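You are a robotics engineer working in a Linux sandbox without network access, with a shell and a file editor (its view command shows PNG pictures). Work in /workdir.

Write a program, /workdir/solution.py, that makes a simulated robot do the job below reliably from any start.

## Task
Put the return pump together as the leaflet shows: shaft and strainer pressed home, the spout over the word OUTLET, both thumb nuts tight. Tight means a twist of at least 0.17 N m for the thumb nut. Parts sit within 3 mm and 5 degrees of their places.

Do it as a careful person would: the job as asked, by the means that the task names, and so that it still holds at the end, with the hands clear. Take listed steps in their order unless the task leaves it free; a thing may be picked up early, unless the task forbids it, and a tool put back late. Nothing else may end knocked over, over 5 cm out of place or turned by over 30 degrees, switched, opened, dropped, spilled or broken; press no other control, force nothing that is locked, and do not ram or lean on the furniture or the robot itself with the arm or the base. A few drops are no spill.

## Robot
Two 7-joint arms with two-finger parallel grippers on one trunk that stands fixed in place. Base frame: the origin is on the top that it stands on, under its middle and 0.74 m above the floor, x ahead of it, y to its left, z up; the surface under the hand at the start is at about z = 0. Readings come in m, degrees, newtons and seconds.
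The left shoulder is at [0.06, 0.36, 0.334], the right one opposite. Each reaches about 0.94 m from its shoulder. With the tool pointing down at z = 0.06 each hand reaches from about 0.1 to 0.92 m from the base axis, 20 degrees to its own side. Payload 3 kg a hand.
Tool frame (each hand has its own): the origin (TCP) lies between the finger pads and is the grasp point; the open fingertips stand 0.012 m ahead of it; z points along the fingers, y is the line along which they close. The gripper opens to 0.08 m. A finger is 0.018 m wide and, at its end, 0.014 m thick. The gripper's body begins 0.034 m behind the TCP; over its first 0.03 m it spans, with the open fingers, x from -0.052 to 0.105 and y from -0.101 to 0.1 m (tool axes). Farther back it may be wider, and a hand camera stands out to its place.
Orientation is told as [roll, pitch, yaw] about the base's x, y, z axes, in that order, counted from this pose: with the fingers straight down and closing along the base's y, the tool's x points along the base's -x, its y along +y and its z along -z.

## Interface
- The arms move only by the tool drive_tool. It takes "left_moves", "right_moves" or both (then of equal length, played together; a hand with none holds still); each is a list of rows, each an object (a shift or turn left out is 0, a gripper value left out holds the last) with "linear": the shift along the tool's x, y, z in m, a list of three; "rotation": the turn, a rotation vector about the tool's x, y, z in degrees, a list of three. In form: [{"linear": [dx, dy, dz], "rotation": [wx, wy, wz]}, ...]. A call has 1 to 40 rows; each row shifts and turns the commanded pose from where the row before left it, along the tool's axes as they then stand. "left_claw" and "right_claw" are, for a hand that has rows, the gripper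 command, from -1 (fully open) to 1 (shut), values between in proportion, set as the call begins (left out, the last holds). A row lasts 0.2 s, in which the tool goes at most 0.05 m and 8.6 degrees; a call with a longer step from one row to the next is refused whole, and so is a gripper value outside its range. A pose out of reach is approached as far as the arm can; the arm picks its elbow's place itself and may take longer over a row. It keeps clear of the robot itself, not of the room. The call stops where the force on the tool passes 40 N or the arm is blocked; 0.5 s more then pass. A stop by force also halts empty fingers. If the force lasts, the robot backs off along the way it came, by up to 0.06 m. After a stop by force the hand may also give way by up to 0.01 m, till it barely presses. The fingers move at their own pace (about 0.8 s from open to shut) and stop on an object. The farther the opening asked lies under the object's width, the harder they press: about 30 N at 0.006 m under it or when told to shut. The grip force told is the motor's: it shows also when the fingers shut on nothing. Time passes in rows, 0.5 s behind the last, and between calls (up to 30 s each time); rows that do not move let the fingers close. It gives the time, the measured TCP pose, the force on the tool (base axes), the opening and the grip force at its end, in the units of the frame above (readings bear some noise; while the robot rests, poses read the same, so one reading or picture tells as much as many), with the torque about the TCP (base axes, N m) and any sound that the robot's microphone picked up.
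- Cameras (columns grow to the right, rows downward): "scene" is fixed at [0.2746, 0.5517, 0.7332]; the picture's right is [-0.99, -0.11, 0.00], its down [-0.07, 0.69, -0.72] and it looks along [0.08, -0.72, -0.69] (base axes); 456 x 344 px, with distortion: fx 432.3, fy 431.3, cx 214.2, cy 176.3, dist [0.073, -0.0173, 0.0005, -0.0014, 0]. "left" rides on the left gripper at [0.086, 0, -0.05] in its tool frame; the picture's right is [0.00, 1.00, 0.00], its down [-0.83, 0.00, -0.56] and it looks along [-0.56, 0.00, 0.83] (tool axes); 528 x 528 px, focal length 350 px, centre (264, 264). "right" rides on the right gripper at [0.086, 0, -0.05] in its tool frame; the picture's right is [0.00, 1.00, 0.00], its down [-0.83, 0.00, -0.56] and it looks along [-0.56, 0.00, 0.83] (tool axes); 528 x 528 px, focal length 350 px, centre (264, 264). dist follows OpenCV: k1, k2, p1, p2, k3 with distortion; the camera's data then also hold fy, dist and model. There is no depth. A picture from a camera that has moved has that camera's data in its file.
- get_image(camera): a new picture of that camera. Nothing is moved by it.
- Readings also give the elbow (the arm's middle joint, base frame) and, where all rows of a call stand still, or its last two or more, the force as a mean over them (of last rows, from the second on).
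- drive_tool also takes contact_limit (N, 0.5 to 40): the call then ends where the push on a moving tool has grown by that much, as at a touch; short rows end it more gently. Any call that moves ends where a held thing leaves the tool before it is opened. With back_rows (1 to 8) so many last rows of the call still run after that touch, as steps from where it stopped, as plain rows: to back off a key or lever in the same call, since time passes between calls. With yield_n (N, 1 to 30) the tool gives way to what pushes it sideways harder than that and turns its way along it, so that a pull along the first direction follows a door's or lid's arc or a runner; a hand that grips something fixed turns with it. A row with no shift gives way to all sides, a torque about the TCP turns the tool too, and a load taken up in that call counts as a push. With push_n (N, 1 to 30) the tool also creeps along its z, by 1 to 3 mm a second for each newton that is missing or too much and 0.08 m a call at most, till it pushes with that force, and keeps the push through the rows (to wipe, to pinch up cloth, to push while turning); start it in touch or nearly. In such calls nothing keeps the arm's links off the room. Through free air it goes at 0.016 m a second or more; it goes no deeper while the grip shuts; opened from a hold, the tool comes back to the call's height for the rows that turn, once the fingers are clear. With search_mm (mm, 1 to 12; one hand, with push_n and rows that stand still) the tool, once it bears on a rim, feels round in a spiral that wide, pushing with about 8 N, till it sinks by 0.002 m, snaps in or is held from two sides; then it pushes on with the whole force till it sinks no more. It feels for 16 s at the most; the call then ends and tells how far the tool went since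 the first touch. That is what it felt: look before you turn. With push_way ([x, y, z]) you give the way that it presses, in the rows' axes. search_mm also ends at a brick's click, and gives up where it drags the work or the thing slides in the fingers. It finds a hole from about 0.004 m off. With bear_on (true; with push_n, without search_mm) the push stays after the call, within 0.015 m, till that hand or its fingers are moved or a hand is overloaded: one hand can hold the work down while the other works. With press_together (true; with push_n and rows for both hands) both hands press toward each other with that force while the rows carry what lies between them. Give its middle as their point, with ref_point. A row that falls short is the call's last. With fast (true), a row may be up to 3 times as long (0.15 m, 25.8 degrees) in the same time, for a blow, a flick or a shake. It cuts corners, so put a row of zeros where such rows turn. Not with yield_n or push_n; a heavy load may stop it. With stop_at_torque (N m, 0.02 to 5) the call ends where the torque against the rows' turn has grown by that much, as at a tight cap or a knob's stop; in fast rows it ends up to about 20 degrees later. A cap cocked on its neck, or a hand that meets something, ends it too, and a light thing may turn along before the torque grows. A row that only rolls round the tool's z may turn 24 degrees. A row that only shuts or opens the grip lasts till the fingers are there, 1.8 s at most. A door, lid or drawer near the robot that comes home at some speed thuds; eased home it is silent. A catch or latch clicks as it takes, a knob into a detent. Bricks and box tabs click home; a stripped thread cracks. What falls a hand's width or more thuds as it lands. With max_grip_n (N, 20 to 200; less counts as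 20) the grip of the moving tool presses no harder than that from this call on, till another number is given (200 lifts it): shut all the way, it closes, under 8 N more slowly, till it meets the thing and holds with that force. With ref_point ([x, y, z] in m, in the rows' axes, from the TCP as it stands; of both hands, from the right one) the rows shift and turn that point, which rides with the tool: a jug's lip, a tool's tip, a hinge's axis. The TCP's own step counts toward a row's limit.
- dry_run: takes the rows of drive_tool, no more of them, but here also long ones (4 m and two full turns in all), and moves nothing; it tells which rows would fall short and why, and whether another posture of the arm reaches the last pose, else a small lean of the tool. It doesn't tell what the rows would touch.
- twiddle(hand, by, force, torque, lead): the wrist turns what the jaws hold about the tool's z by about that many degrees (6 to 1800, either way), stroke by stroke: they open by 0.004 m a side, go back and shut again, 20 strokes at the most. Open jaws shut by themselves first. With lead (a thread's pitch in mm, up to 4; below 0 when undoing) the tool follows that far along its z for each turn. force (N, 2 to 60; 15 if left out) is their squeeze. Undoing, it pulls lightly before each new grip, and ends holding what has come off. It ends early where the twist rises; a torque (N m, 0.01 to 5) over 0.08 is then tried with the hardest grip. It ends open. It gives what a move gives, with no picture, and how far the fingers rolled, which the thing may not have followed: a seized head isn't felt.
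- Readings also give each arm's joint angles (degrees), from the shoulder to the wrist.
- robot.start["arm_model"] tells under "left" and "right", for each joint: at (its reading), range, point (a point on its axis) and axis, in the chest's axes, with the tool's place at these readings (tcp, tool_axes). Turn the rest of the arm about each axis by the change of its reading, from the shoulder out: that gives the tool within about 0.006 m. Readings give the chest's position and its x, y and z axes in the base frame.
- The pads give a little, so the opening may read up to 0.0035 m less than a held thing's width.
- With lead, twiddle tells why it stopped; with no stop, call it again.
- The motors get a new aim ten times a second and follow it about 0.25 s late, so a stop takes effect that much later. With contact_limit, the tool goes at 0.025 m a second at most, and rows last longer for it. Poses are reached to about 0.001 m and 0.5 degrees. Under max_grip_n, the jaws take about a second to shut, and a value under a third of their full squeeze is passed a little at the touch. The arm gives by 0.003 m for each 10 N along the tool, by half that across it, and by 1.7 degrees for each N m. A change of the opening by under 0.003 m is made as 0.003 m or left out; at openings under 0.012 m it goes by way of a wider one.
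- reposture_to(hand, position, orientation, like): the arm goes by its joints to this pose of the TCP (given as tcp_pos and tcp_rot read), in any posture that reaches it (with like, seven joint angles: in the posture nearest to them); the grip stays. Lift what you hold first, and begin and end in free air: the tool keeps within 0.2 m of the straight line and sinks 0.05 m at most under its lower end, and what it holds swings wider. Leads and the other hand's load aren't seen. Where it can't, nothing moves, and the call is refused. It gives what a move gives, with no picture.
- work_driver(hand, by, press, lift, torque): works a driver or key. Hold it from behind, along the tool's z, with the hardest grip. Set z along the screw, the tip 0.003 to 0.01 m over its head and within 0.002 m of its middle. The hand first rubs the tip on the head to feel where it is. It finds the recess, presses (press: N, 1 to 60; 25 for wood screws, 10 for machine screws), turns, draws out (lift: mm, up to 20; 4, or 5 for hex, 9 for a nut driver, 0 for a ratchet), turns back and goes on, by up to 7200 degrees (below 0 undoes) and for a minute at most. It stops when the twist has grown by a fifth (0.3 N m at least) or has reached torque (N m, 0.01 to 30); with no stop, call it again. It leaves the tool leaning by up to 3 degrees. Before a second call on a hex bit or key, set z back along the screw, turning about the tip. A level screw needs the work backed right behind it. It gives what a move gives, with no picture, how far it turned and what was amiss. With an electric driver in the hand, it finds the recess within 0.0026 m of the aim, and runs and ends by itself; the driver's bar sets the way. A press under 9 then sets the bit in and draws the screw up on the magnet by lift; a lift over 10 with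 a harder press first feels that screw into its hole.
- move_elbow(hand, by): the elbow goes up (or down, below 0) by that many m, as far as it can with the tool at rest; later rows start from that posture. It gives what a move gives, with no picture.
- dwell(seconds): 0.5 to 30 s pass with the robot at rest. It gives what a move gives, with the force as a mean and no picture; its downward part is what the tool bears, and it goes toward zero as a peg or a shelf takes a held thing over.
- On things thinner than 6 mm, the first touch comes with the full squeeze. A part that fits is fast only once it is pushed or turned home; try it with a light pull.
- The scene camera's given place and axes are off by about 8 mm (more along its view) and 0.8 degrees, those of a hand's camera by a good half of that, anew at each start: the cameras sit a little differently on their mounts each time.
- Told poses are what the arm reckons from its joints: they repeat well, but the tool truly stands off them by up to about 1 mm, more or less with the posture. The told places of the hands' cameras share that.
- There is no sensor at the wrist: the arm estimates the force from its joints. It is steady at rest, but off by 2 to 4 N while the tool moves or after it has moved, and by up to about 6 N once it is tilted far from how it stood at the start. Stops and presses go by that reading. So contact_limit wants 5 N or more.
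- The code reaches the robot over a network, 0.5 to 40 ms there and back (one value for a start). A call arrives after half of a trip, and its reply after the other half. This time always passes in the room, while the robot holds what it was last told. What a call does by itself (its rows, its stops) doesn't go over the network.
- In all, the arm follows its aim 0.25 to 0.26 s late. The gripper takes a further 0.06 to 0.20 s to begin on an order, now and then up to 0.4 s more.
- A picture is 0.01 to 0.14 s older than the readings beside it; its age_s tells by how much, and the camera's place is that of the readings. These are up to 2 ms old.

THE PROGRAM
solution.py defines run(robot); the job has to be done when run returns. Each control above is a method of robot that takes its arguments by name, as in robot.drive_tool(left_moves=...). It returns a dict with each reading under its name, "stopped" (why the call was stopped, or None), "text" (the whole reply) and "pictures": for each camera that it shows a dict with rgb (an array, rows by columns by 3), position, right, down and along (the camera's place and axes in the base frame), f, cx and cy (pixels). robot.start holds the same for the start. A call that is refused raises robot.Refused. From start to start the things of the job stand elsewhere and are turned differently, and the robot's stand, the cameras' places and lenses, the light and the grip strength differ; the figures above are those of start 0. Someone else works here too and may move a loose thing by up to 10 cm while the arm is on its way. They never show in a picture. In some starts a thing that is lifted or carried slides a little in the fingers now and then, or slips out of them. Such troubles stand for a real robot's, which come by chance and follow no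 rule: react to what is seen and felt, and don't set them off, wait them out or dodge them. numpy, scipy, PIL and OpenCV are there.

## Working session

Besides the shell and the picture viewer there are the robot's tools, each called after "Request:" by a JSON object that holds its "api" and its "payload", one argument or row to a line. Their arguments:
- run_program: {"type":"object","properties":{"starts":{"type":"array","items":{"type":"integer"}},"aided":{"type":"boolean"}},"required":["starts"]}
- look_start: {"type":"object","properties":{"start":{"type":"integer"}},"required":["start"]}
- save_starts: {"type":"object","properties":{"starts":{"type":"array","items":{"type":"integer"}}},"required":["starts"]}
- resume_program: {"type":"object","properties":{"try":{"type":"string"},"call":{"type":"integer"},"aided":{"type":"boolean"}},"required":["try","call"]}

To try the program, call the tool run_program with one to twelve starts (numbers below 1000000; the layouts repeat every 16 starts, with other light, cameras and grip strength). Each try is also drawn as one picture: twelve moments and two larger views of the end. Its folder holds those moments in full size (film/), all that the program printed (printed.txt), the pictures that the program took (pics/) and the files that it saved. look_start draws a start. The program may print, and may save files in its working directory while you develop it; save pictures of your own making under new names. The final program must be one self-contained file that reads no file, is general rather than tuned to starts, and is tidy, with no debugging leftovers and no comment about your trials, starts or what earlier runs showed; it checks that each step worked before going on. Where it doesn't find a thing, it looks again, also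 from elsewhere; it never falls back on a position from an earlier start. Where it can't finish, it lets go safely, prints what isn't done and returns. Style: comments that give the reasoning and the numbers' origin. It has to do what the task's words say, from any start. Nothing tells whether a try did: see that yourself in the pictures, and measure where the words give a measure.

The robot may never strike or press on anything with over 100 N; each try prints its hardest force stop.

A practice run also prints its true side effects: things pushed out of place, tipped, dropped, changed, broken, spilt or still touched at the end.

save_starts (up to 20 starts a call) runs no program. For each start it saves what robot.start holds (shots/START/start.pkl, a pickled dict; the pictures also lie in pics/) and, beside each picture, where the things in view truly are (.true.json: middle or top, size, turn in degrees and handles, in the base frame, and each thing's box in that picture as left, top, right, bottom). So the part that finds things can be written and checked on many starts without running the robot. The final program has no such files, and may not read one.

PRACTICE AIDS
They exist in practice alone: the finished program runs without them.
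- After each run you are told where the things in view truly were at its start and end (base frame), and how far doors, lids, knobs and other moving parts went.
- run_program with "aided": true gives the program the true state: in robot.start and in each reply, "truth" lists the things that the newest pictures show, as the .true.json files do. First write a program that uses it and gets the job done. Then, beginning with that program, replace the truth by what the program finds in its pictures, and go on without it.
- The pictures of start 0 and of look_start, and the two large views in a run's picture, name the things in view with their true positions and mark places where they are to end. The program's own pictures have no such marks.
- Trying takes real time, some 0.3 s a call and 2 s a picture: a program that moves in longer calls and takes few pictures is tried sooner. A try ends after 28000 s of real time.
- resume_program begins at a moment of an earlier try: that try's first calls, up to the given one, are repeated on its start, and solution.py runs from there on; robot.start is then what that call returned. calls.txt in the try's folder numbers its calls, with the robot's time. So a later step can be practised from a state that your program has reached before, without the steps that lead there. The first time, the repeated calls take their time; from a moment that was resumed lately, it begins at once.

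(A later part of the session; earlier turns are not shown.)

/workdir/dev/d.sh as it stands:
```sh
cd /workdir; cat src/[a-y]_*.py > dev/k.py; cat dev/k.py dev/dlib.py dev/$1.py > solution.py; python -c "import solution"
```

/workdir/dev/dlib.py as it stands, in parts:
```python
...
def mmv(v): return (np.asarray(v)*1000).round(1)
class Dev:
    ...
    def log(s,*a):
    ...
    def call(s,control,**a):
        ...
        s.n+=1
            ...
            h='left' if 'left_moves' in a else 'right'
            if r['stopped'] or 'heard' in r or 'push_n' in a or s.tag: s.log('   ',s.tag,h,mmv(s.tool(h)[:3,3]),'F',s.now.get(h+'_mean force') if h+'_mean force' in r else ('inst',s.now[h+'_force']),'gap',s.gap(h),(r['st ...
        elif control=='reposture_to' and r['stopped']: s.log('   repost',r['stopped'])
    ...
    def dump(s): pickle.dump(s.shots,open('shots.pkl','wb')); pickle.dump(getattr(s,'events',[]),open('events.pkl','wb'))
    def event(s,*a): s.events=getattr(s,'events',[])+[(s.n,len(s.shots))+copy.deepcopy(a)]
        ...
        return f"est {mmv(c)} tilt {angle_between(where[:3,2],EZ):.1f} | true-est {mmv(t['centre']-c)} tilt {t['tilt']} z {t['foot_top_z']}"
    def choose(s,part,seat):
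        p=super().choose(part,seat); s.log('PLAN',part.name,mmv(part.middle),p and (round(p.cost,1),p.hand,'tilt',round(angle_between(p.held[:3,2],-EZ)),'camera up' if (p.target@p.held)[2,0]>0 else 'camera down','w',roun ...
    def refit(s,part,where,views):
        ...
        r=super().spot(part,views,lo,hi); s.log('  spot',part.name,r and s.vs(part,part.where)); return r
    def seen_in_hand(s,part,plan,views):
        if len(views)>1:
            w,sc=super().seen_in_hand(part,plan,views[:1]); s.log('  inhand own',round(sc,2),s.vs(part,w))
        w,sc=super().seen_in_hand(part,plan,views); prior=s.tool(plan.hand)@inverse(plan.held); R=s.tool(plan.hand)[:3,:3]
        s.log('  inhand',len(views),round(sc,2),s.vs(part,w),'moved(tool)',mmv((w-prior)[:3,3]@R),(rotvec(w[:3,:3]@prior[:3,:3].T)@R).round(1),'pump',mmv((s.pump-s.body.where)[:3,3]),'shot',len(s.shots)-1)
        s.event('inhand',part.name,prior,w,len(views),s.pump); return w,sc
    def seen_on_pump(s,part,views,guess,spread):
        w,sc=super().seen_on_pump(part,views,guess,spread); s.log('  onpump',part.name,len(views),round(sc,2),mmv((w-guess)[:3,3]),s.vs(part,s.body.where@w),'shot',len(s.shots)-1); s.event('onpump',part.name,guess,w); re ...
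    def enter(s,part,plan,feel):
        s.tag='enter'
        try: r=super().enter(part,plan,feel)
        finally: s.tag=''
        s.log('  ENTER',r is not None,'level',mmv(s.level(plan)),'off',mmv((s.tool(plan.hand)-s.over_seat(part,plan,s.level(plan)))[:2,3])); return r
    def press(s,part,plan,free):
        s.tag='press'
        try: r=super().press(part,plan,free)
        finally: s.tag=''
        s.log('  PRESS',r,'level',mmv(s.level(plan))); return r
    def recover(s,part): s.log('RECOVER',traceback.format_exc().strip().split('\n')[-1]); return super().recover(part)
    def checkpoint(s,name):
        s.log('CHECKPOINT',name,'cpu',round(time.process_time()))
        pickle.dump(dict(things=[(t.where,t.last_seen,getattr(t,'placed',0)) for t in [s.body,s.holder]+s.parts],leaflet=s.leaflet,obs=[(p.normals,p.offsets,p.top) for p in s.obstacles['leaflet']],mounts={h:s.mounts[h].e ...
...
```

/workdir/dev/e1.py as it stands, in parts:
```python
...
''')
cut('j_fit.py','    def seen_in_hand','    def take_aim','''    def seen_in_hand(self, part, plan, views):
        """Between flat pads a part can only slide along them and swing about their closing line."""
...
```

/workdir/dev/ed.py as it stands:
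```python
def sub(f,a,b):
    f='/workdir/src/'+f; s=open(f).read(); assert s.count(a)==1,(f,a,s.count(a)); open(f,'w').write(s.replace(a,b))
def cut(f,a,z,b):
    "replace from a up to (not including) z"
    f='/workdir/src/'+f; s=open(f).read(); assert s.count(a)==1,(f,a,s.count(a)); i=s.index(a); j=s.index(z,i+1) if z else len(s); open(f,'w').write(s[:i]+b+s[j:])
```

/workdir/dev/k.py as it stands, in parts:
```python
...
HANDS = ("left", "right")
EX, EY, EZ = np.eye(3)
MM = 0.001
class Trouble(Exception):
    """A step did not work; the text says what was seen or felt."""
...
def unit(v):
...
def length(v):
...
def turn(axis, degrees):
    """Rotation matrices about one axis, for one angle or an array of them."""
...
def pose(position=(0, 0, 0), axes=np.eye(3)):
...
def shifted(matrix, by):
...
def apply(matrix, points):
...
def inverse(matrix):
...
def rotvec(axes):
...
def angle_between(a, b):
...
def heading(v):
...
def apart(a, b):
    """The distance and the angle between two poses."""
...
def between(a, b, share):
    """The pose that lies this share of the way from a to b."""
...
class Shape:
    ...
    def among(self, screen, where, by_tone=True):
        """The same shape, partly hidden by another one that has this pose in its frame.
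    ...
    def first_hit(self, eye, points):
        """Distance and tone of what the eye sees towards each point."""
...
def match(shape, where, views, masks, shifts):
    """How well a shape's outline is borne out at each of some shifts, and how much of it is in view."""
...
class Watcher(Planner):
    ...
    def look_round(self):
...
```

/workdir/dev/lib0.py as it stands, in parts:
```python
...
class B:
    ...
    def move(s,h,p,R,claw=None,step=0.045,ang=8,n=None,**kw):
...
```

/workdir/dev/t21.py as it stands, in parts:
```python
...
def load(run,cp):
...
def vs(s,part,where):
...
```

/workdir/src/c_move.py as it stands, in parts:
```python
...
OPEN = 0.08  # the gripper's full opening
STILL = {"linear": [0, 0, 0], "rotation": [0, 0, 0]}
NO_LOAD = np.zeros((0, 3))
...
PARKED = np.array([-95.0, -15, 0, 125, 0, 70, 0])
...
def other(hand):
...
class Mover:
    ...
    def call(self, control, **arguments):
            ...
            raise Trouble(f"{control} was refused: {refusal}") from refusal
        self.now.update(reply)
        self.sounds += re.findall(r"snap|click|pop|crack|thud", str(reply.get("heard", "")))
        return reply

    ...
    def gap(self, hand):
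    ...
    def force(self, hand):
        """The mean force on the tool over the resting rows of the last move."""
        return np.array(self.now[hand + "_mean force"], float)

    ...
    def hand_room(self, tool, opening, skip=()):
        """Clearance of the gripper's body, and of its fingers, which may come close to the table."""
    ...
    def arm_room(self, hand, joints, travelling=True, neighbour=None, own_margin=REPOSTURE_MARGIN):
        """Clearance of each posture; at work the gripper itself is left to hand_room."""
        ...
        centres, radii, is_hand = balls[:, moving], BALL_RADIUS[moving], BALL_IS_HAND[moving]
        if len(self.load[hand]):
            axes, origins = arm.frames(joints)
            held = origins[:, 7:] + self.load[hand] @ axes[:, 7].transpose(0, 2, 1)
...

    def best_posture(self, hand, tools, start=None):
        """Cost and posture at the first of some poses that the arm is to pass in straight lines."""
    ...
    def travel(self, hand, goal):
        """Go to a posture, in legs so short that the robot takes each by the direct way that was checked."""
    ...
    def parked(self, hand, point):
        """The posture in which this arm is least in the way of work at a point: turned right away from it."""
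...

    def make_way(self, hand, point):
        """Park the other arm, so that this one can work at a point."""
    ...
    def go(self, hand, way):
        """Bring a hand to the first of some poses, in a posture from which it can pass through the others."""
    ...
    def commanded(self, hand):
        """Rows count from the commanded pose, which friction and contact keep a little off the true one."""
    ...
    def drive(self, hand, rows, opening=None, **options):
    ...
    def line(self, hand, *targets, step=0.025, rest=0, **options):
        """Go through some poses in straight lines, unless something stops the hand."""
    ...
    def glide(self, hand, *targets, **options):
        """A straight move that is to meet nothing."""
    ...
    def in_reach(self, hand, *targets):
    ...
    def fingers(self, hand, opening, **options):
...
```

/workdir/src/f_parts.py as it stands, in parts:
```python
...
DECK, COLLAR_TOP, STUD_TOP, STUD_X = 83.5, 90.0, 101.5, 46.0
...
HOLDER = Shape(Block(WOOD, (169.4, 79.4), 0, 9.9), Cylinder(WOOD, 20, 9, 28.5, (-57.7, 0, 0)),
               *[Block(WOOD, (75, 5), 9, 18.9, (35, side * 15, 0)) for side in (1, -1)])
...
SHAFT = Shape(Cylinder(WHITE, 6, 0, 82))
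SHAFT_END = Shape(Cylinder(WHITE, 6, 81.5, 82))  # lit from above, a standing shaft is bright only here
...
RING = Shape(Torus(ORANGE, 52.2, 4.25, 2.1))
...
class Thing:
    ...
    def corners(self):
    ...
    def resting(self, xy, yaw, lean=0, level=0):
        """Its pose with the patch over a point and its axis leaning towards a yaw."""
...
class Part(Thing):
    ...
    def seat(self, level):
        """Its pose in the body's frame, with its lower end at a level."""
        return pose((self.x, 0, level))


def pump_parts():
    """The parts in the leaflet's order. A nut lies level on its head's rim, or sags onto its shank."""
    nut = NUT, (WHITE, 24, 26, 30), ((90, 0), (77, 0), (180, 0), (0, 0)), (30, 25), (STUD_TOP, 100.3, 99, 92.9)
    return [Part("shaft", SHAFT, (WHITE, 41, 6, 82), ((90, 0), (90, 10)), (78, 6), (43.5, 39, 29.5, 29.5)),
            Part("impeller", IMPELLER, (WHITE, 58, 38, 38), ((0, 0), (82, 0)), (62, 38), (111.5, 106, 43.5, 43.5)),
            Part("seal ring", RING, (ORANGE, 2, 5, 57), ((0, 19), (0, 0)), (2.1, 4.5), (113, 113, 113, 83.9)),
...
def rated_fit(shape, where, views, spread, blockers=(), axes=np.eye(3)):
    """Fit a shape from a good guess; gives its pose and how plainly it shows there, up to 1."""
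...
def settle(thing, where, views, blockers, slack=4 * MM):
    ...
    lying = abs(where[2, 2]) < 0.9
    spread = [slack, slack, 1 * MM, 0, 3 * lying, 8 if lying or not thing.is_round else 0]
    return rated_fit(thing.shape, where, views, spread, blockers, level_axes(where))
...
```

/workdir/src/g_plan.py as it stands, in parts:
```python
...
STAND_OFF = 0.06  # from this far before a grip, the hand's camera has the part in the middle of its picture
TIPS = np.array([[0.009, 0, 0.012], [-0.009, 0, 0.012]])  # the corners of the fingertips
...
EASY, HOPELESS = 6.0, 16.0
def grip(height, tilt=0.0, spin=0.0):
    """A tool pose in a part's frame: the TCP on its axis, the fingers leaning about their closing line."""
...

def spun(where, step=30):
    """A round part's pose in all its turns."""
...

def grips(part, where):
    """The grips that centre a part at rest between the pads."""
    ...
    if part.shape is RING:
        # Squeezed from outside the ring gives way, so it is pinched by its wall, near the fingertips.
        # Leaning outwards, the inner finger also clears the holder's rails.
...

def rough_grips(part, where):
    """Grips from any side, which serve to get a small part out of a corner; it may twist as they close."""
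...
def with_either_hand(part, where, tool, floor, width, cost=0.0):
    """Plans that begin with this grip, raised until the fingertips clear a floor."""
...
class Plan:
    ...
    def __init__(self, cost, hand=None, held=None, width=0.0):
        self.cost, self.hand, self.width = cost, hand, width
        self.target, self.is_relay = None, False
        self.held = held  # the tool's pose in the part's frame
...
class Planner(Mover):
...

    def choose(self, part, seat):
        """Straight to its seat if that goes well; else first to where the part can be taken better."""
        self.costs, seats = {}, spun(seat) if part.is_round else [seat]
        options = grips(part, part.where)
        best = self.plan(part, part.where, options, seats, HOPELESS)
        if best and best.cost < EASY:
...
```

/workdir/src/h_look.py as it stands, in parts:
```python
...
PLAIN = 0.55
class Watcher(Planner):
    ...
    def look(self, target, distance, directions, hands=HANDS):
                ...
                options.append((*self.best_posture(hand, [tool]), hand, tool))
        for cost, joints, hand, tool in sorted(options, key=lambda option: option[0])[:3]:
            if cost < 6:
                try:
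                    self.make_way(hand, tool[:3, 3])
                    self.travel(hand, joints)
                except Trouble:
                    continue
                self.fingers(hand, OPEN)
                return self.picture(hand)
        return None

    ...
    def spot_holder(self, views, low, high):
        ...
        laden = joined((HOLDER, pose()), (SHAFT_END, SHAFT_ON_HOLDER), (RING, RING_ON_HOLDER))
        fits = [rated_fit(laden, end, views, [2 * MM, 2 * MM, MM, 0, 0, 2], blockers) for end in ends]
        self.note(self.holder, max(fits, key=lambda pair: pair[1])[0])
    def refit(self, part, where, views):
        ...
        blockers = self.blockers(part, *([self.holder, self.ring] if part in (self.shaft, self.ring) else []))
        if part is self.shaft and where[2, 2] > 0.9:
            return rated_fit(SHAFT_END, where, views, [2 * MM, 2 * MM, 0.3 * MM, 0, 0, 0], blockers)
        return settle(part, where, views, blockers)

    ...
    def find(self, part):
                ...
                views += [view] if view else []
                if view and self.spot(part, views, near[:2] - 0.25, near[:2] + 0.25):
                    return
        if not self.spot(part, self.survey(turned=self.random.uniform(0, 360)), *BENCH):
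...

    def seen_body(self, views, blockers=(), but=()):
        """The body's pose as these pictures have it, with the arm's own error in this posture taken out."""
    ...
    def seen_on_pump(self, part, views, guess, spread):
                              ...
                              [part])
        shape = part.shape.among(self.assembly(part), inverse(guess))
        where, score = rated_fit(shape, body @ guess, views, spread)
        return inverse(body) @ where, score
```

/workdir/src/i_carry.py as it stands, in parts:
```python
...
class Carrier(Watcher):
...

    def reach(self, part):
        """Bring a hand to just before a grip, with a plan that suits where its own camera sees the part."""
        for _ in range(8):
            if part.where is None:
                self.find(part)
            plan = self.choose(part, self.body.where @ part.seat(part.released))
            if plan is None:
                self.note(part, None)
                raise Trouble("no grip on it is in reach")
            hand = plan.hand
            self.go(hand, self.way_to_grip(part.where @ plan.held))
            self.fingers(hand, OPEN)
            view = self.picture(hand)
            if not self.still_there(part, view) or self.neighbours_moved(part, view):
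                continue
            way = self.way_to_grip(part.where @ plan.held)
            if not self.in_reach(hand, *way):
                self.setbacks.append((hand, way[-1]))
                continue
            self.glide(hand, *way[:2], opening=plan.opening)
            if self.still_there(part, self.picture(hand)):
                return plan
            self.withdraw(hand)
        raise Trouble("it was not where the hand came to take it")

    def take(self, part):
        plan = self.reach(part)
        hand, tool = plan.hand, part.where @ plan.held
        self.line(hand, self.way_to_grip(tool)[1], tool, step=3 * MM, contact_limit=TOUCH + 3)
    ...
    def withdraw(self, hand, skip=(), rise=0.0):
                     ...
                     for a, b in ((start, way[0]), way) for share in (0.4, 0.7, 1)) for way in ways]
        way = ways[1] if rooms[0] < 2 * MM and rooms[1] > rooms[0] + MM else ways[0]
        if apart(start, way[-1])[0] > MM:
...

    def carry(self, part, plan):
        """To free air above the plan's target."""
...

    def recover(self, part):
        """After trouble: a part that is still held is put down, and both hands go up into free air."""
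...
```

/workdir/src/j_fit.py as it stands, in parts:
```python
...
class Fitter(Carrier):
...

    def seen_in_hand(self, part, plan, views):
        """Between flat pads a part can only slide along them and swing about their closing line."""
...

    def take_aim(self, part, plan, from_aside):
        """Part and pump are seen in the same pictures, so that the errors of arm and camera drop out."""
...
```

```bash
cd /workdir/dev && cat > e2.py <<'E'
from ed import *
# ---- moving
sub('c_move.py','''        self.now.update(reply)
''','''        self.now = {**{name: value for name, value in self.now.items() if "mean" not in name}, **reply}
''')
sub('c_move.py','''        """The mean force on the tool over the resting rows of the last move."""
''','''        """The mean force on the tool at rest, which is steady; a move that ends with resting rows tells it too."""
        if hand + "_mean force" not in self.now:
            self.drive(hand, [STILL] * 3)
''')
cut('c_move.py','''        if len(self.load[hand]):
            return self.joints(hand)  # with''','''    def make_way''','''        here, way = self.joints(hand), (point - self.arms[hand].shoulder)[:2] * (1, self.arms[hand].sign[0])
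        folded = here[0] < -75 and np.abs(here - PARKED)[1:].max() < 20
        if len(self.load[hand]) or (folded and length(way) > 0.33):
            return here  # with a part in its hand, too, it stays where it is
        return PARKED if length(way) > 0.33 else np.r_[np.clip(heading(way) - 180, -150, -80), PARKED[1:]]

''')
# ---- parts
sub('f_parts.py','((90, 0), (90, 10)), (78, 6)','((90, 0), (90, 10), (0, 0)), (78, 6)')
sub('f_parts.py','(111.5, 106, 43.5, 43.5)','(111.5, 108.5, 43, 43)')
sub('f_parts.py','spread = [slack, slack, 1 * MM, 0,','spread = [slack, slack, 0.5 * MM, 0,')
# ---- grips
cut('g_plan.py','''        # Squeezed from outside the ring''','''def rough_grips''','''        # Squeezed from outside the ring gives way, so it is pinched by its wall, 5 mm from the fingertips;
        # deeper where they lean, for the pads' corners are round. Leaning outwards, the inner finger clears the rails.
        choices = [pose(held[:3, 1] * side * RING.solids[0].radius) @ held @ pose(axes=turn(EX, side * roll))
                   @ pose((0, 0, -0.007)) for held in choices for side in (1, -1) for roll in (0, 15)]
        floor = max(floor + 0.004, 0.3 * MM)
    return [plan for held in choices if angle_between((where @ held)[:3, 2], -EZ) < (62 if lying else 47)
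            for plan in with_either_hand(part, where, where @ held, floor, part.width)]


''')
# ---- looking
sub('h_look.py','''        for cost, joints, hand, tool in sorted(options, key=lambda option: option[0])[:3]:
            if cost < 6:
                try:
                    self.make_way(hand, tool[:3, 3])
                    self.travel(hand, joints)
                except Trouble:
                    continue
                self.fingers(hand, OPEN)
                return self.picture(hand)
''','''        roomy = (option for option in sorted(options, key=lambda option: option[0]) if option[0] < 6
                 and self.arm_room(option[2], option[1], True, self.parked(other(option[2]), option[3][:3, 3])) > 0.02)
        for _, joints, hand, tool in itertools.islice(roomy, 3):
            try:
                self.make_way(hand, tool[:3, 3])
                self.travel(hand, joints)
            except Trouble:
                continue
            self.fingers(hand, OPEN)
            return self.picture(hand)
''')
sub('h_look.py','''            return rated_fit(SHAFT_END, where, views, [2 * MM, 2 * MM, 0.3 * MM, 0, 0, 0], blockers)
''','''            shape = SHAFT.among(HOLDER, inverse(where) @ self.holder.where, by_tone=False)
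            return rated_fit(shape, where, views, [2 * MM, 2 * MM, 0.3 * MM, 0, 0, 0], blockers)
''')
sub('h_look.py','''        if part is self.shaft and where[2, 2] > 0.9:
''','''        if part is self.shaft and where[2, 2] > 0.9 and self.holder.where is not None:
''')
sub('h_look.py','[2 * MM, 2 * MM, MM, 0, 0, 2], blockers) for end','[2 * MM, 2 * MM, 0.3 * MM, 0, 0, 2], blockers) for end')
sub('h_look.py','''                if view and self.spot(part, views, near[:2] - 0.25, near[:2] + 0.25):
''','''                if view and (self.spot_on_seat(part, views) or self.spot(part, views, near[:2] - 0.25, near[:2] + 0.25)):
''')
sub('h_look.py','''        shape = part.shape.among(self.assembly(part), inverse(guess))
        where, score = rated_fit(shape, body @ guess, views, spread)
        return inverse(body) @ where, score
''','''        shapes = [part.shape.among(self.assembly(part), inverse(guess), by_tone) for by_tone in (True, False)]
        where, score = max((rated_fit(shape, body @ guess, views, spread) for shape in shapes), key=lambda pair: pair[1])
        return inverse(body) @ where, score

    def spot_on_seat(self, part, views):
        """A part that has left the fingers over the pump may stand on its seat, at any level."""
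        masks, levels = [view.free() for view in views], np.arange(part.seated, part.meets + MM, MM)
        scores = [match(part.shape.among(self.assembly(part), inverse(part.seat(level)), by_tone=False),
                        self.body.where @ part.seat(level), views, masks, np.zeros((1, 3)))[0][0] for level in levels]
        guess = part.seat(levels[np.argmax(scores)])
        where, score = self.seen_on_pump(part, views, guess, [MM, MM, MM, 2, 2, 2 * (not part.is_round)])
        if score > PLAIN and length(where[:2, 3] - guess[:2, 3]) < 2 * MM and angle_between(where[:3, 2], EZ) < 5:
            self.note(part, self.body.where @ part.seat(where[2, 3]))
        return part.where is not None

    def is_started(self, part):
        """Whether a part stands on its seat's axis, low enough to be held there."""
        where = None if part.where is None else inverse(self.body.where) @ part.where
        return where is not None and length(where[:2, 3] - (part.x, 0)) < 2 * MM and where[2, 3] < part.meets + MM
''')
# ---- carrying
cut('i_carry.py','    def reach(self','        hand, tool = plan.hand, part.where @ plan.held','''    def reach(self, part):
        """Bring a hand to just before a grip, and give its plan; None if things are not where they were thought."""
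        plan = self.choose(part, self.body.where @ part.seat(part.released))
        if plan is None:
            self.note(part, None)
            raise Trouble("no grip on it is in reach")
        hand = plan.hand
        self.go(hand, self.way_to_grip(part.where @ plan.held))
        self.fingers(hand, OPEN)
        view = self.picture(hand)
        if not self.still_there(part, view) or self.neighbours_moved(part, view):
            return None
        way = self.way_to_grip(part.where @ plan.held)
        if not self.in_reach(hand, *way):
            self.setbacks.append((hand, way[-1]))
            return None
        self.glide(hand, *way[:2], opening=plan.opening)
        if self.still_there(part, self.picture(hand)):
            return plan
        self.withdraw(hand)
        return None

    def take(self, part, plan):
''')
sub('i_carry.py','''        self.withdraw(hand)
        return plan

    def withdraw''','''        self.withdraw(hand)

    def withdraw''')
cut('i_carry.py','''        way = ways[1] if rooms[0]''','''    def carry''','''        if rooms[0] < 2 * MM and rooms[1] > rooms[0] + MM:
            ways = ways[1:]
        if apart(start, ways[0][-1])[0] > MM:
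            shorter = [[way[0], between(*way, 0.6)] for way in ways]
            way = next((way for way in ways + shorter if self.in_reach(hand, *way)), ways[0])
            self.glide(hand, *way, step=0.012)

''')
cut('i_carry.py','    def recover(self','','''    def replan(self, part, targets, worst):
        """Find the part in the hand the best of some targets; False if none costs less than the worst."""
        self.costs, self.carried.cost = {}, 0.0
        best = self.plan_target(part, self.carried, targets, Plan(worst))
        self.carried = best if best.hand else self.carried
        return best.hand is not None

    def put_aside(self, part):
        """Lay the part in the hand on a free place."""
        places = self.free_places(part, self.tool(self.carried.hand)[:3, 3], 4)
        for lean, _ in part.rests:
            if self.replan(part, [part.resting(place, yaw, lean) for place in places for yaw in range(0, 360, 30)], HOPELESS):
                return self.set_down(part, self.carried)
        raise Trouble("there is no place to put it down")

    def recover(self, part):
        """After trouble both hands go up into free air; a part that is still held gets a new target."""
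        plan = self.carried
        if plan and not self.holds(part, plan):
            part.last_seen = self.tool(plan.hand)[:3, 3]
            self.carried, self.load[plan.hand] = None, NO_LOAD
        for hand in HANDS:
            self.withdraw(hand, [part.name])
        if self.carried:
            plan.troubles += 1
            seats = part.seats(self.body.where)
            if plan.is_relay or plan.troubles > 2 or not self.replan(part, seats, HOPELESS):
                self.put_aside(part)


''')
sub('i_carry.py','self.choose(part, self.body.where @ part.seat(part.released))','self.choose(part, part.seats(self.body.where))')
sub('g_plan.py','''    def choose(self, part, seat):''','''    def choose(self, part, seats):''')
sub('g_plan.py','''        self.costs, seats = {}, spun(seat) if part.is_round else [seat]
        options = grips(part, part.where)
''','''        self.costs, options = {}, grips(part, part.where)
''')
cut('g_plan.py','def spun(','def grips(','')
sub('g_plan.py','self.target, self.is_relay = None, False','self.target, self.is_relay, self.troubles = None, False, 0')
sub('f_parts.py','''        return pose((self.x, 0, level))
''','''        return pose((self.x, 0, level))

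    def seats(self, body):
        """The poses in which it may be let go; a round part fits in any turn."""
        return [body @ self.seat(self.released) @ pose(axes=turn(EZ, spin))
                for spin in range(0, 360 if self.is_round else 1, 30)]
''')
cut('j_fit.py','    def take_aim','','''    def side_view(self, part, plan):
        """A hand's own camera sees a swing about its closing line end on; the other one can see it from the side."""
        where, across = self.tool(plan.hand) @ inverse(plan.held), heading(self.tool(plan.hand)[:3, 1])
        azimuths = [across + side + skew for side in (0, 180) for skew in (-50, -35, -15, 15, 35, 50)]
        for distance in (0.22, 0.28, 0.35):
            directions = [way for way in itertools.product(azimuths, (15, 30)) if self.in_sight(where[:3, 3], *way)]
            view = self.look(where[:3, 3], distance, directions, [other(plan.hand)])
            if view:
                self.make_way(plan.hand, where[:3, 3])
                body = self.seen_body([view], [apply(where, part.shape.corners)])
                view.told = self.pump @ inverse(body) @ view.told
                return [view]
        return []

    def take_aim(self, part, plan, from_aside):
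        """Part and pump are seen in the same pictures, so that the errors of arm and camera drop out."""
        hand = plan.hand
        views = [self.picture(hand)]
        if not self.holds(part, plan):
            raise Trouble("it has left the fingers")
        self.pump = self.seen_body(views, [apply(self.tool(hand) @ inverse(plan.held), part.shape.corners)])
        where, score = self.seen_in_hand(part, plan, views)
        if from_aside or score < PLAIN or part is self.shaft:
            views += self.side_view(part, plan)
            where, score = self.seen_in_hand(part, plan, views)
        # In one picture alone, a shaft that has swung looks just like one that has slid.
        if score > 0.4 and (part is not self.shaft or len(views) > 1):
            plan.held = inverse(where) @ self.tool(hand)
        if self.hand_room(self.over_seat(part, plan, part.released), self.gap(hand) + 0.006, [part.name]) < -MM:
            plan.troubles += 2
            raise Trouble("it has slid too far in the fingers")

    def feel_down(self, part, plan, level, drift=0.0):
        """Lower a part towards a level, until it touches something."""
        self.line(plan.hand, shifted(self.over_seat(part, plan, level), -drift), step=1.5 * MM, contact_limit=TOUCH, rest=3)

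    def enter(self, part, plan, search):
        """Lower a part until it is plainly in; gives the force reading in free air, or None if it stands on a rim."""
        hand = plan.hand
        self.line(hand, self.over_seat(part, plan, self.level(plan)), step=3 * MM, contact_limit=TOUCH)
        self.feel_down(part, plan, part.meets + 4 * MM)
        if self.level(plan) > part.meets + 6 * MM:
            return None
        free = self.force(hand)
        # Friction in its joints keeps the arm up to 1 mm beside the commanded way; that is steered against.
        drift = (self.tool(hand) - self.commanded(hand))[:3, 3] * (1, 1, 0)
        self.line(hand, shifted(self.commanded(hand), -drift))
        self.feel_down(part, plan, part.entered - 2 * MM * (part is not self.ring), drift)
        if part is self.ring:
            return free if self.level(plan) < part.entered + 3 * MM else None
        self.push(plan, free, part.entered, lambda _: TOUCH)
        if search and self.level(plan) > part.entered:
            self.drive(hand, [STILL], push_n=8, push_way=(-self.tool(hand)[2, :3]).tolist(), search_mm=4)
        return free if self.level(plan) < part.entered else None

    def push(self, plan, free, level, limit):
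        """Push down in short strides, giving way sideways, to a level, a snap or a force that depends on the friction."""
        hand, snaps, friction = plan.hand, self.sounds.count("snap"), 0.0
        for _ in range(60):
            force, left = self.force(hand) - free, self.level(plan) - level
            if left > 6 * MM:
                friction = force[2]
            if left < 0 or force[2] > min(FIRM, limit(friction)):
                return
            if self.sounds.count("snap") > snaps and limit(friction) >= FIRM:
                return
            sideways = force * (1, 1, 0)
            give = unit(sideways) * np.clip(length(sideways) - 2, 0, 6) * SIDEWAYS_GIVE
            # The arm gives by 1 mm for every 4 to 5 N, so a stride that meets a stop adds that much force.
            stride = np.clip(min(left - 8 * MM, (38 - force[2]) / 5 * MM), MM, 5 * MM)
            self.line(hand, shifted(self.commanded(hand), give - EZ * stride), step=MM, rest=3)

    def press(self, part, plan, free):
        """Bring a part that has entered right home: until it snaps in, or the force rises over its friction."""
        heard = len(self.sounds)
        if part.snaps:
            self.push(plan, free, part.seated - 6 * MM, lambda _: FIRM)
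            return "snap" in self.sounds[heard:]
        self.push(plan, free, part.released - 2 * MM, lambda friction: friction + 5)
        return self.level(plan) < part.released + 2 * MM

    def mount(self, part, plan):
        hand, hover = plan.hand, max(part.meets, COLLAR_TOP * MM) + 12 * MM
        self.carry(part, plan)
        self.pump = self.body.where
        self.line(hand, self.over_seat(part, plan, hover), step=4 * MM, contact_limit=TOUCH)
        for attempt in range(3):
            self.take_aim(part, plan, from_aside=attempt > 0)
            free = self.enter(part, plan, search=attempt > 0)
            if free is not None and (part is self.ring or self.press(part, plan, free)):
                return self.let_go(part, plan)
            self.glide(hand, shifted(self.tool(hand), EZ * max(0, hover - self.level(plan))), step=3 * MM)
        self.setbacks.append((hand, plan.target @ plan.held))
        raise Trouble("it does not go onto its seat")

    def confirm(self, part, hand, level):
        """See that a part sits at a level on its seat; in doubt, from two more sides."""
        guess = part.seat(level)
        views = [self.picture(hand)]
        for azimuths in (range(0, 180, 30), range(180, 360, 30), None):
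            where, score = self.seen_on_pump(part, views, guess, [1.5 * MM, 1.5 * MM, 2 * MM, 2, 2, 2 * (not part.is_round)])
            shift = length(apply(where, part.shape.middle) - apply(guess, part.shape.middle))
            if score > 0.5 and shift < 2.5 * MM and angle_between(where[:3, 2], EZ) < 5:
                part.placed = True
                return self.note(part, self.body.where @ guess)
            if azimuths:
                view = self.look(apply(self.body.where @ guess, part.shape.corners[-1] * EZ), 0.17,
                                 itertools.product(azimuths, (40, 55)))
                views += [view] if view else []
        self.note(part, None)
        raise Trouble("it does not show on its seat")

    def next_step(self, part):
        """Do whatever brings a part nearer to its seat from where it is now."""
        level = part.released if part in self.nuts else part.seated
        if self.carried and self.carried.is_relay:
            self.set_down(part, self.carried)
        elif self.carried:
            hand = self.carried.hand
            self.mount(part, self.carried)
            self.confirm(part, hand, level)
        elif part.where is None:
            self.find(part)
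        elif self.is_started(part):
            self.confirm(part, self.push_home(part), level)
        else:
            plan = self.reach(part)
            if plan:
                self.take(part, plan)

    def push_home(self, part):
        """Press on top of a part that stands on its seat, with the fingertips; gives the hand."""
        top = part.shape.corners[:, 2].max()
        plans = [Plan(0, hand, grip(top + TIPS[0, 2], 0, spin)) for hand in HANDS for spin in range(0, 360, 45)]
        ways = [[shifted(part.where @ plan.held, EZ * STAND_OFF), self.body.where @ part.seat(part.seated) @ plan.held]
                for plan in plans]
        plan, way = min(zip(plans, ways), key=lambda pair: self.best_posture(pair[0].hand, pair[1])[0])
        hand, plan.target = plan.hand, part.where
        self.go(hand, way)
        if part.snaps or part is self.impeller:
            # On the impeller the fingers leave room for the shaft between them.
            self.glide(hand, way[0], opening=0.0 if part.snaps else 0.012)
            self.pump, level = self.seen_body([self.picture(hand)]), self.level(plan) - STAND_OFF
            self.feel_down(part, plan, level + 5 * MM)
            free = self.force(hand)
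            self.feel_down(part, plan, part.seated)
            home = self.press(part, plan, free) or self.level(plan) < part.seated + MM
            self.glide(hand, way[0], step=0.01)
            if not home:
                raise Trouble("it does not go home")
        self.fingers(hand, OPEN)
        return hand

    def fit_part(self, part):
        troubles = 0
        for _ in range(40):
            try:
                if troubles % 2:
                    troubles += 1
                    self.recover(part)
                self.next_step(part)
            except Trouble as trouble:
                print(f"{part.name}: {trouble}")
                troubles += 1
            if part.placed or troubles > 20:
                break
        if not part.placed:
            raise Trouble(f"the {part.name} could not be fitted")


''')
sub('h_look.py','''    def seen_body(self''','''    def in_sight(self, point, azimuth, elevation):
        """Whether the pump leaves a point in sight for a camera that looks this way."""
        eye = point - 0.2 * turn(EZ, azimuth) @ turn(EY, elevation) @ EX
        eye, point = apply(inverse(self.body.where), [eye, point])
        return self.assembly().first_hit(eye, point[None])[0][0] > 0.195

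    def seen_body(self''')
E
python e2.py && sh build.sh && python -c "import k"; grep -n "spun" ../src/*.py; cat t15.py t13.py | head -40
```

```text
from t13 import *
for s in eval(sys.argv[1]):
    w=state(s); print('START',s)
    for p in w.parts:
        t=time.time(); seat=w.body.where@p.seat(p.released); seats=spun(seat) if p.is_round else [seat]
        pl=w.choose(p,seat)
        print('  ',p.name,p.middle.round(3),pl and (round(pl.cost,1),pl.hand,round(angle_between(pl.held[:3,2],-EZ)),round(pl.width*1000),'relay' if pl.target[2,3]<0.025 else ''),round(time.time()-t,1))
        w.note(p,w.body.where@p.seat(p.seated)); p.placed=True
from t10 import *
import os
def state(s):
    f=f'/tmp/w{s}.pkl'
    w,V=watcher(s)
    if not os.path.exists(f):
        for p in [w.shaft,w.ring,w.cover,w.impeller,w.strainer]+w.nuts: w.spot(p,V,*BENCH)
        pickle.dump([t.where for t in [w.holder]+w.parts],open(f,'wb'))
    for t,x in zip([w.holder]+w.parts,pickle.load(open(f,'rb'))): w.note(t,x)
    return w
if __name__=='__main__':
  for s,k in ((2,5),(5,4),(6,6),(3,2),(6,2)):
    w=state(s)
    for p in w.parts[:k]: w.note(p,w.body.where@p.seat(p.seated)); p.placed=True
    p=w.parts[k]; print('==',s,p.name,p.middle.round(3),round(heading(level_axes(p.where)[:,0])))
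    out=[]
    for g in grips(p,p.where):
        T=p.where@g.held; way=w.way_to_grip(T)
        rooms=[w.hand_room(t,g.opening,[p.name]) for t in way[-2:]+[shifted(T,EZ*0.04)]]
        if min(rooms)<0: continue
        arm=w.arms[g.hand]; J=arm.postures(T,6.0); J=J[arm.slack(J)>3]
        r=w.arm_room(g.hand,J,False,w.parked(other(g.hand),T[:3,3]),OWN_MARGIN).max() if len(J) else -1
        J=arm.postures(way[0],6.0); J=J[arm.slack(J)>3]
        r0=w.arm_room(g.hand,J,True,w.parked(other(g.hand),T[:3,3]),OWN_MARGIN).max() if len(J) else -1
        out.append((min(r,r0),g.hand,round(g.width*1000),'z',T[:3,2].round(1),'x',T[:3,0].round(1),(np.array(rooms)*1000).round(),round(r*1000),round(r0*1000),w.best_posture(g.hand,way,READY)[0]))
    for o in sorted(out,key=lambda o:-o[0])[:6]: print('  ',*o[1:])
```

```bash
cd /workdir/dev && cat > e3.py <<'E'
from ed import *
cut('j_fit.py','    def fit_part(self','','''    def fit_part(self, part):
        troubles, shaken = 0, False
        for _ in range(40):
            try:
                if shaken:
                    self.recover(part)
                shaken = False
                self.next_step(part)
            except Trouble as trouble:
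                print(f"{part.name}: {trouble}")
                troubles, shaken = troubles + 1, True
            if part.placed or troubles > 10:
                break
        if not part.placed:
            raise Trouble(f"the {part.name} could not be fitted")


''')
s=open('dlib.py').read()
s=s.replace("def choose(s,part,seat):\n        p=super().choose(part,seat)","def choose(s,part,seat):\n        p=super().choose(part,seat)")
a=s.index("    def seen_in_hand"); b=s.index("    def seen_on_pump")
s=s[:a]+'''    def seen_in_hand(s,part,plan,views):
        w,sc=super().seen_in_hand(part,plan,views); prior=s.tool(plan.hand)@inverse(plan.held); R=s.tool(plan.hand)[:3,:3]
        s.log('  inhand',len(views),round(sc,2),s.vs(part,w),'moved(tool)',mmv((w-prior)[:3,3]@R),(rotvec(w[:3,:3]@prior[:3,:3].T)@R).round(1),'pump',mmv((s.pump-s.body.where)[:3,3]),'shot',len(s.shots)-1)
        s.event('inhand',part.name,prior,w,len(views),s.pump); return w,sc
    def take(s,part,plan):
        try: return super().take(part,plan)
        finally: s.log('  TAKE gap',s.gap(plan.hand))
    def fingers(s,hand,opening,**o):
        r=super().fingers(hand,opening,**o)
        if opening==0 and not s.tag: s.log('  shut',hand,s.gap(hand),mmv(s.tool(hand)[:3,3]))
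        return r
    def run_down(s,*a):
        s.tag='run'
        try: return super().run_down(*a)
        finally: s.tag=''
'''+s[b:]
s=s.replace("def enter(s,part,plan,feel):","def enter(s,part,plan,search):").replace("super().enter(part,plan,feel)","super().enter(part,plan,search)")
s=s.replace("    def recover(s,part): s.log('RECOVER',traceback.format_exc().strip().split('\\n')[-1]); return super().recover(part)\n",'''    def next_step(s,part):
        try: return super().next_step(part)
        except Trouble as e: s.log('TROUBLE',part.name,e,[f.name for f in traceback.extract_tb(e.__traceback__)][2:]); raise
    def recover(s,part):
        try: return super().recover(part)
        except Trouble as e: s.log('TROUBLE(rec)',part.name,e,[f.name for f in traceback.extract_tb(e.__traceback__)][2:]); raise
''')
s=s.replace("""'gap',s.gap(h),(r['stopped']""","""'T',s.now[h+'_torque'][2],'gap',s.gap(h),(r['stopped']""")
open('dlib.py','w').write(s)
E
python e3.py; cat > x5.py <<'E'
class D(Dev,Screwer): pass
def run(robot):
    m=D(robot)
    try:
        m.look_round(); m.checkpoint('look')
        for k,p in enumerate(m.parts):
            m.fit_part(p); m.checkpoint(str(k))
            if p in m.nuts: m.run_down(p,0.0935); m.checkpoint(f'{k}d')
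        print('done')
    except Exception as e: m.log(traceback.format_exc()); print('FAILED',repr(e))
    finally: m.dump()
E
sh d.sh x5
```

```text
(no output)
```

Request:
{"api": "run_program", "payload": {
  "starts": [1,3,5,7,9,13],
  "aided": true
}}

```text
start 1: the program ran to its end; ended at 998 s after 655 calls; force stops 0; side effects: none; picture: runs/038_start1/film.png
truly, at the start (base frame, m): impeller middle [0.459, 0.158, 0.033], turned 159.0 degrees; orange seal ring middle [0.12, 0.164, 0.021], turned -106.0 degrees; blue pump cover middle [0.392, -0.161, 0.021], turned 116.0 degrees; ceramic shaft middle [0.146, 0.254, 0.051], turned -106.0 degrees; thumb nut middle [0.248, -0.341, 0.013], turned 43.0 degrees; thumb nut middle [0.398, -0.494, 0.013], turned -46.0 degrees; intake strainer middle [0.224, -0.225, 0.018], turned 157.0 degrees; leaflet middle [0.578, -0.157, 0.133], turned -91.0 degrees
truly, at the end (base frame, m): blue pump cover middle [0.275, -0.02, 0.109], turned -90.0 degrees; thumb nut middle [0.29, -0.066, 0.112], turned -51.0 degrees; thumb nut middle [0.29, 0.026, 0.112], turned 89.0 degrees; intake strainer middle [0.291, -0.02, 0.138], turned 21.0 degrees; leaflet middle [0.578, -0.157, 0.133], turned -91.0 degrees; pump parts holder middle [0.13, 0.198, 0.014], turned -106.0 degrees
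cover: the fingers did not get hold of it
done

start 3: the program ran to its end; ended at 650 s after 233 calls; force stops 0; side effects: none; picture: runs/038_start3/film.png
truly, at the start (base frame, m): impeller middle [0.294, 0.348, 0.033], turned -131.0 degrees; orange seal ring middle [0.153, 0.472, 0.021], turned -116.0 degrees; blue pump cover middle [0.294, -0.034, 0.021], turned 11.0 degrees; ceramic shaft middle [0.194, 0.555, 0.051], turned -116.0 degrees; thumb nut middle [0.369, -0.19, 0.013], turned 103.0 degrees; thumb nut middle [0.27, -0.142, 0.013], turned 19.0 degrees; intake strainer middle [0.191, -0.249, 0.018], turned 74.0 degrees
truly, at the end (base frame, m): orange seal ring middle [0.153, 0.472, 0.021], turned -116.0 degrees; blue pump cover middle [0.294, -0.034, 0.021], turned 11.0 degrees; thumb nut middle [0.369, -0.19, 0.013], turned 103.0 degrees; thumb nut middle [0.27, -0.142, 0.013], turned 19.0 degrees; intake strainer middle [0.191, -0.249, 0.018], turned 74.0 degrees; pump parts holder middle [0.168, 0.503, 0.014], turned -116.0 degrees; rod holder middle [0.205, -0.84, 0.014], turned -90.0 degrees; leaflet middle [0.512, 0.311, 0.133], turned -85.0 degrees
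seal ring: no grip on it is in reach
seal ring: no grip on it is in reach
seal ring: no grip on it is in reach
seal ring: no grip on it is in reach
seal ring: no grip on it is in reach
seal ring: no grip on it is in reach
seal ring: no grip on it is in reach
seal ring: no grip on it is in reach
seal ring: no grip on it is in reach
seal ring: no grip on it is in reach
seal ring: no grip on it is in reach
FAILED Trouble('the seal ring could not be fitted')

start 5: the program ran to its end; ended at 1493 s after 1012 calls; force stops 0; side effects: none; picture: runs/038_start5/film.png
truly, at the start (base frame, m): impeller middle [0.353, 0.256, 0.033], turned 103.0 degrees; orange seal ring middle [0.215, 0.32, 0.021], turned -85.0 degrees; blue pump cover middle [0.437, -0.024, 0.021], turned -79.0 degrees; ceramic shaft middle [0.207, 0.413, 0.051], turned -85.0 degrees; thumb nut middle [0.168, 0.04, 0.013], turned 136.0 degrees; thumb nut middle [0.36, -0.229, 0.013], turned 160.0 degrees; intake strainer middle [0.281, -0.266, 0.018], turned 120.0 degrees; leaflet middle [0.62, -0.053, 0.133], turned -93.0 degrees
truly, at the end (base frame, m): impeller middle [0.29, 0.03, 0.076], turned 34.0 degrees; orange seal ring middle [0.291, 0.03, 0.086], turned -152.0 degrees; blue pump cover middle [0.274, 0.03, 0.109], turned -90.0 degrees; thumb nut middle [0.29, 0.076, 0.112], turned 146.0 degrees; thumb nut middle [0.29, -0.016, 0.112], turned 89.0 degrees; leaflet middle [0.62, -0.053, 0.133], turned -93.0 degrees; pump parts holder middle [0.212, 0.355, 0.014], turned -85.0 degrees
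impeller: the right hand did not arrive: stopped in row 9 (right hand): the held thing left the tool; the commanded pose is now the measured one
impeller: the impeller was not found
impeller: the impeller was not found
impeller: the impeller was not found
impeller: the impeller was not found
impeller: the impeller was not found
impeller: the impeller was not found
cover: the left hand did not arrive: stopped in row 4 (left hand): the held thing left the tool; the commanded pose is now the measured one
first thumb nut: the right hand did not arrive: stopped in row 5 (right hand): the held thing left the tool; the commanded pose is now the measured one
first thumb nut: no grip on it is in reach
FAILED Trouble('the right hand did not arrive: out of reach')

start 7: the program ran to its end; ended at 726 s after 447 calls; force stops 0; side effects: none; picture: runs/038_start7/film.png
truly, at the start (base frame, m): impeller middle [0.28, 0.238, 0.033], turned 44.0 degrees; orange seal ring middle [0.373, 0.315, 0.021], turned -104.0 degrees; blue pump cover middle [0.19, -0.033, 0.021], turned -95.0 degrees; ceramic shaft middle [0.396, 0.405, 0.051], turned -104.0 degrees; thumb nut middle [0.25, -0.134, 0.013], turned 48.0 degrees; thumb nut middle [0.162, 0.083, 0.013], turned 65.0 degrees; intake strainer middle [0.28, -0.051, 0.018], turned -111.0 degrees; leaflet middle [0.518, 0.004, 0.133], turned -73.0 degrees; pump parts holder middle [0.382, 0.349, 0.014], turned -104.0 degrees
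truly, at the end (base frame, m): impeller middle [0.29, 0.08, 0.073], turned 44.0 degrees; orange seal ring middle [0.29, 0.08, 0.086], turned 180.0 degrees; blue pump cover middle [0.273, 0.079, 0.109], turned -90.0 degrees; ceramic shaft middle [0.29, 0.08, 0.071], turned -150.0 degrees; thumb nut middle [0.25, -0.134, 0.013], turned 48.0 degrees; thumb nut middle [0.29, 0.126, 0.111], turned 33.0 degrees; intake strainer middle [0.28, -0.051, 0.018], turned -111.0 degrees; leaflet middle [0.518, 0.004, 0.133], turned -73.0 degrees; pump parts holder middle [0.382, 0.349, 0.014], turned -104.0 degrees
FAILED Trouble('the right hand did not arrive: out of reach')

start 9: the program ran to its end; ended at 363 s after 216 calls; force stops 0; side effects: rp impeller is still touched; picture: runs/038_start9/film.png
truly, at the start (base frame, m): impeller middle [0.118, -0.134, 0.033], turned 90.0 degrees; orange seal ring middle [0.166, 0.077, 0.021], turned -77.0 degrees; blue pump cover middle [0.287, -0.634, 0.021], turned -84.0 degrees; ceramic shaft middle [0.144, 0.168, 0.051], turned -77.0 degrees; thumb nut middle [0.423, -0.126, 0.013], turned -90.0 degrees; thumb nut middle [0.24, -0.372, 0.013], turned -4.0 degrees; intake strainer middle [0.372, -0.494, 0.018], turned 12.0 degrees; leaflet middle [0.653, -0.169, 0.133], turned -100.0 degrees
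truly, at the end (base frame, m): impeller middle [0.433, 0.001, 0.126], turned 144.0 degrees; orange seal ring middle [0.166, 0.077, 0.021], turned -77.0 degrees; blue pump cover middle [0.287, -0.634, 0.021], turned -84.0 degrees; ceramic shaft middle [0.426, -0.048, 0.101], turned -12.0 degrees; thumb nut middle [0.423, -0.126, 0.013], turned -90.0 degrees; thumb nut middle [0.24, -0.372, 0.013], turned -4.0 degrees; intake strainer middle [0.372, -0.494, 0.018], turned 12.0 degrees; leaflet middle [0.653, -0.169, 0.133], turned -100.0 degrees; pump parts holder middle [0.158, 0.111, 0.014], turned -77.0 degrees
impeller: the left hand did not arrive: out of reach
impeller: the left hand did not arrive: out of reach
impeller: the left hand did not arrive: out of reach
impeller: the left hand did not arrive: out of reach
impeller: the left hand did not arrive: out of reach
impeller: the left hand did not arrive: out of reach
impeller: the left hand did not arrive: out of reach
impeller: the left hand did not arrive: out of reach
impeller: the left hand did not arrive: out of reach
impeller: the left hand did not arrive: out of reach
impeller: the left hand did not arrive: out of reach
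FAILED Trouble('the impeller could not be fitted')

start 13: the program ran to its end; ended at 832 s after 311 calls; force stops 0; side effects: none; picture: runs/038_start13/film.png
truly, at the start (base frame, m): impeller middle [0.258, 0.355, 0.033], turned 124.0 degrees; orange seal ring middle [0.184, 0.492, 0.021], turned -129.0 degrees; blue pump cover middle [0.251, -0.29, 0.021], turned -99.0 degrees; ceramic shaft middle [0.242, 0.565, 0.051], turned -129.0 degrees; thumb nut middle [0.415, 0.064, 0.013], turned 104.0 degrees; intake strainer middle [0.375, -0.112, 0.018], turned 34.0 degrees; leaflet middle [0.591, 0.268, 0.133], turned -97.0 degrees
truly, at the end (base frame, m): impeller middle [0.289, 0.18, 0.073], turned 63.0 degrees; orange seal ring middle [0.184, 0.493, 0.021], turned -129.0 degrees; blue pump cover middle [0.251, -0.29, 0.021], turned -99.0 degrees; intake strainer middle [0.375, -0.112, 0.018], turned 34.0 degrees; pump parts holder middle [0.206, 0.52, 0.014], turned -129.0 degrees; rod holder middle [0.205, -0.84, 0.014], turned -90.0 degrees
shaft: it does not go onto its seat
seal ring: no grip on it is in reach
seal ring: no grip on it is in reach
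seal ring: no grip on it is in reach
seal ring: no grip on it is in reach
seal ring: no grip on it is in reach
seal ring: no grip on it is in reach
seal ring: no grip on it is in reach
seal ring: no grip on it is in reach
seal ring: no grip on it is in reach
seal ring: no grip on it is in reach
seal ring: no grip on it is in reach
FAILED Trouble('the seal ring could not be fitted')
```

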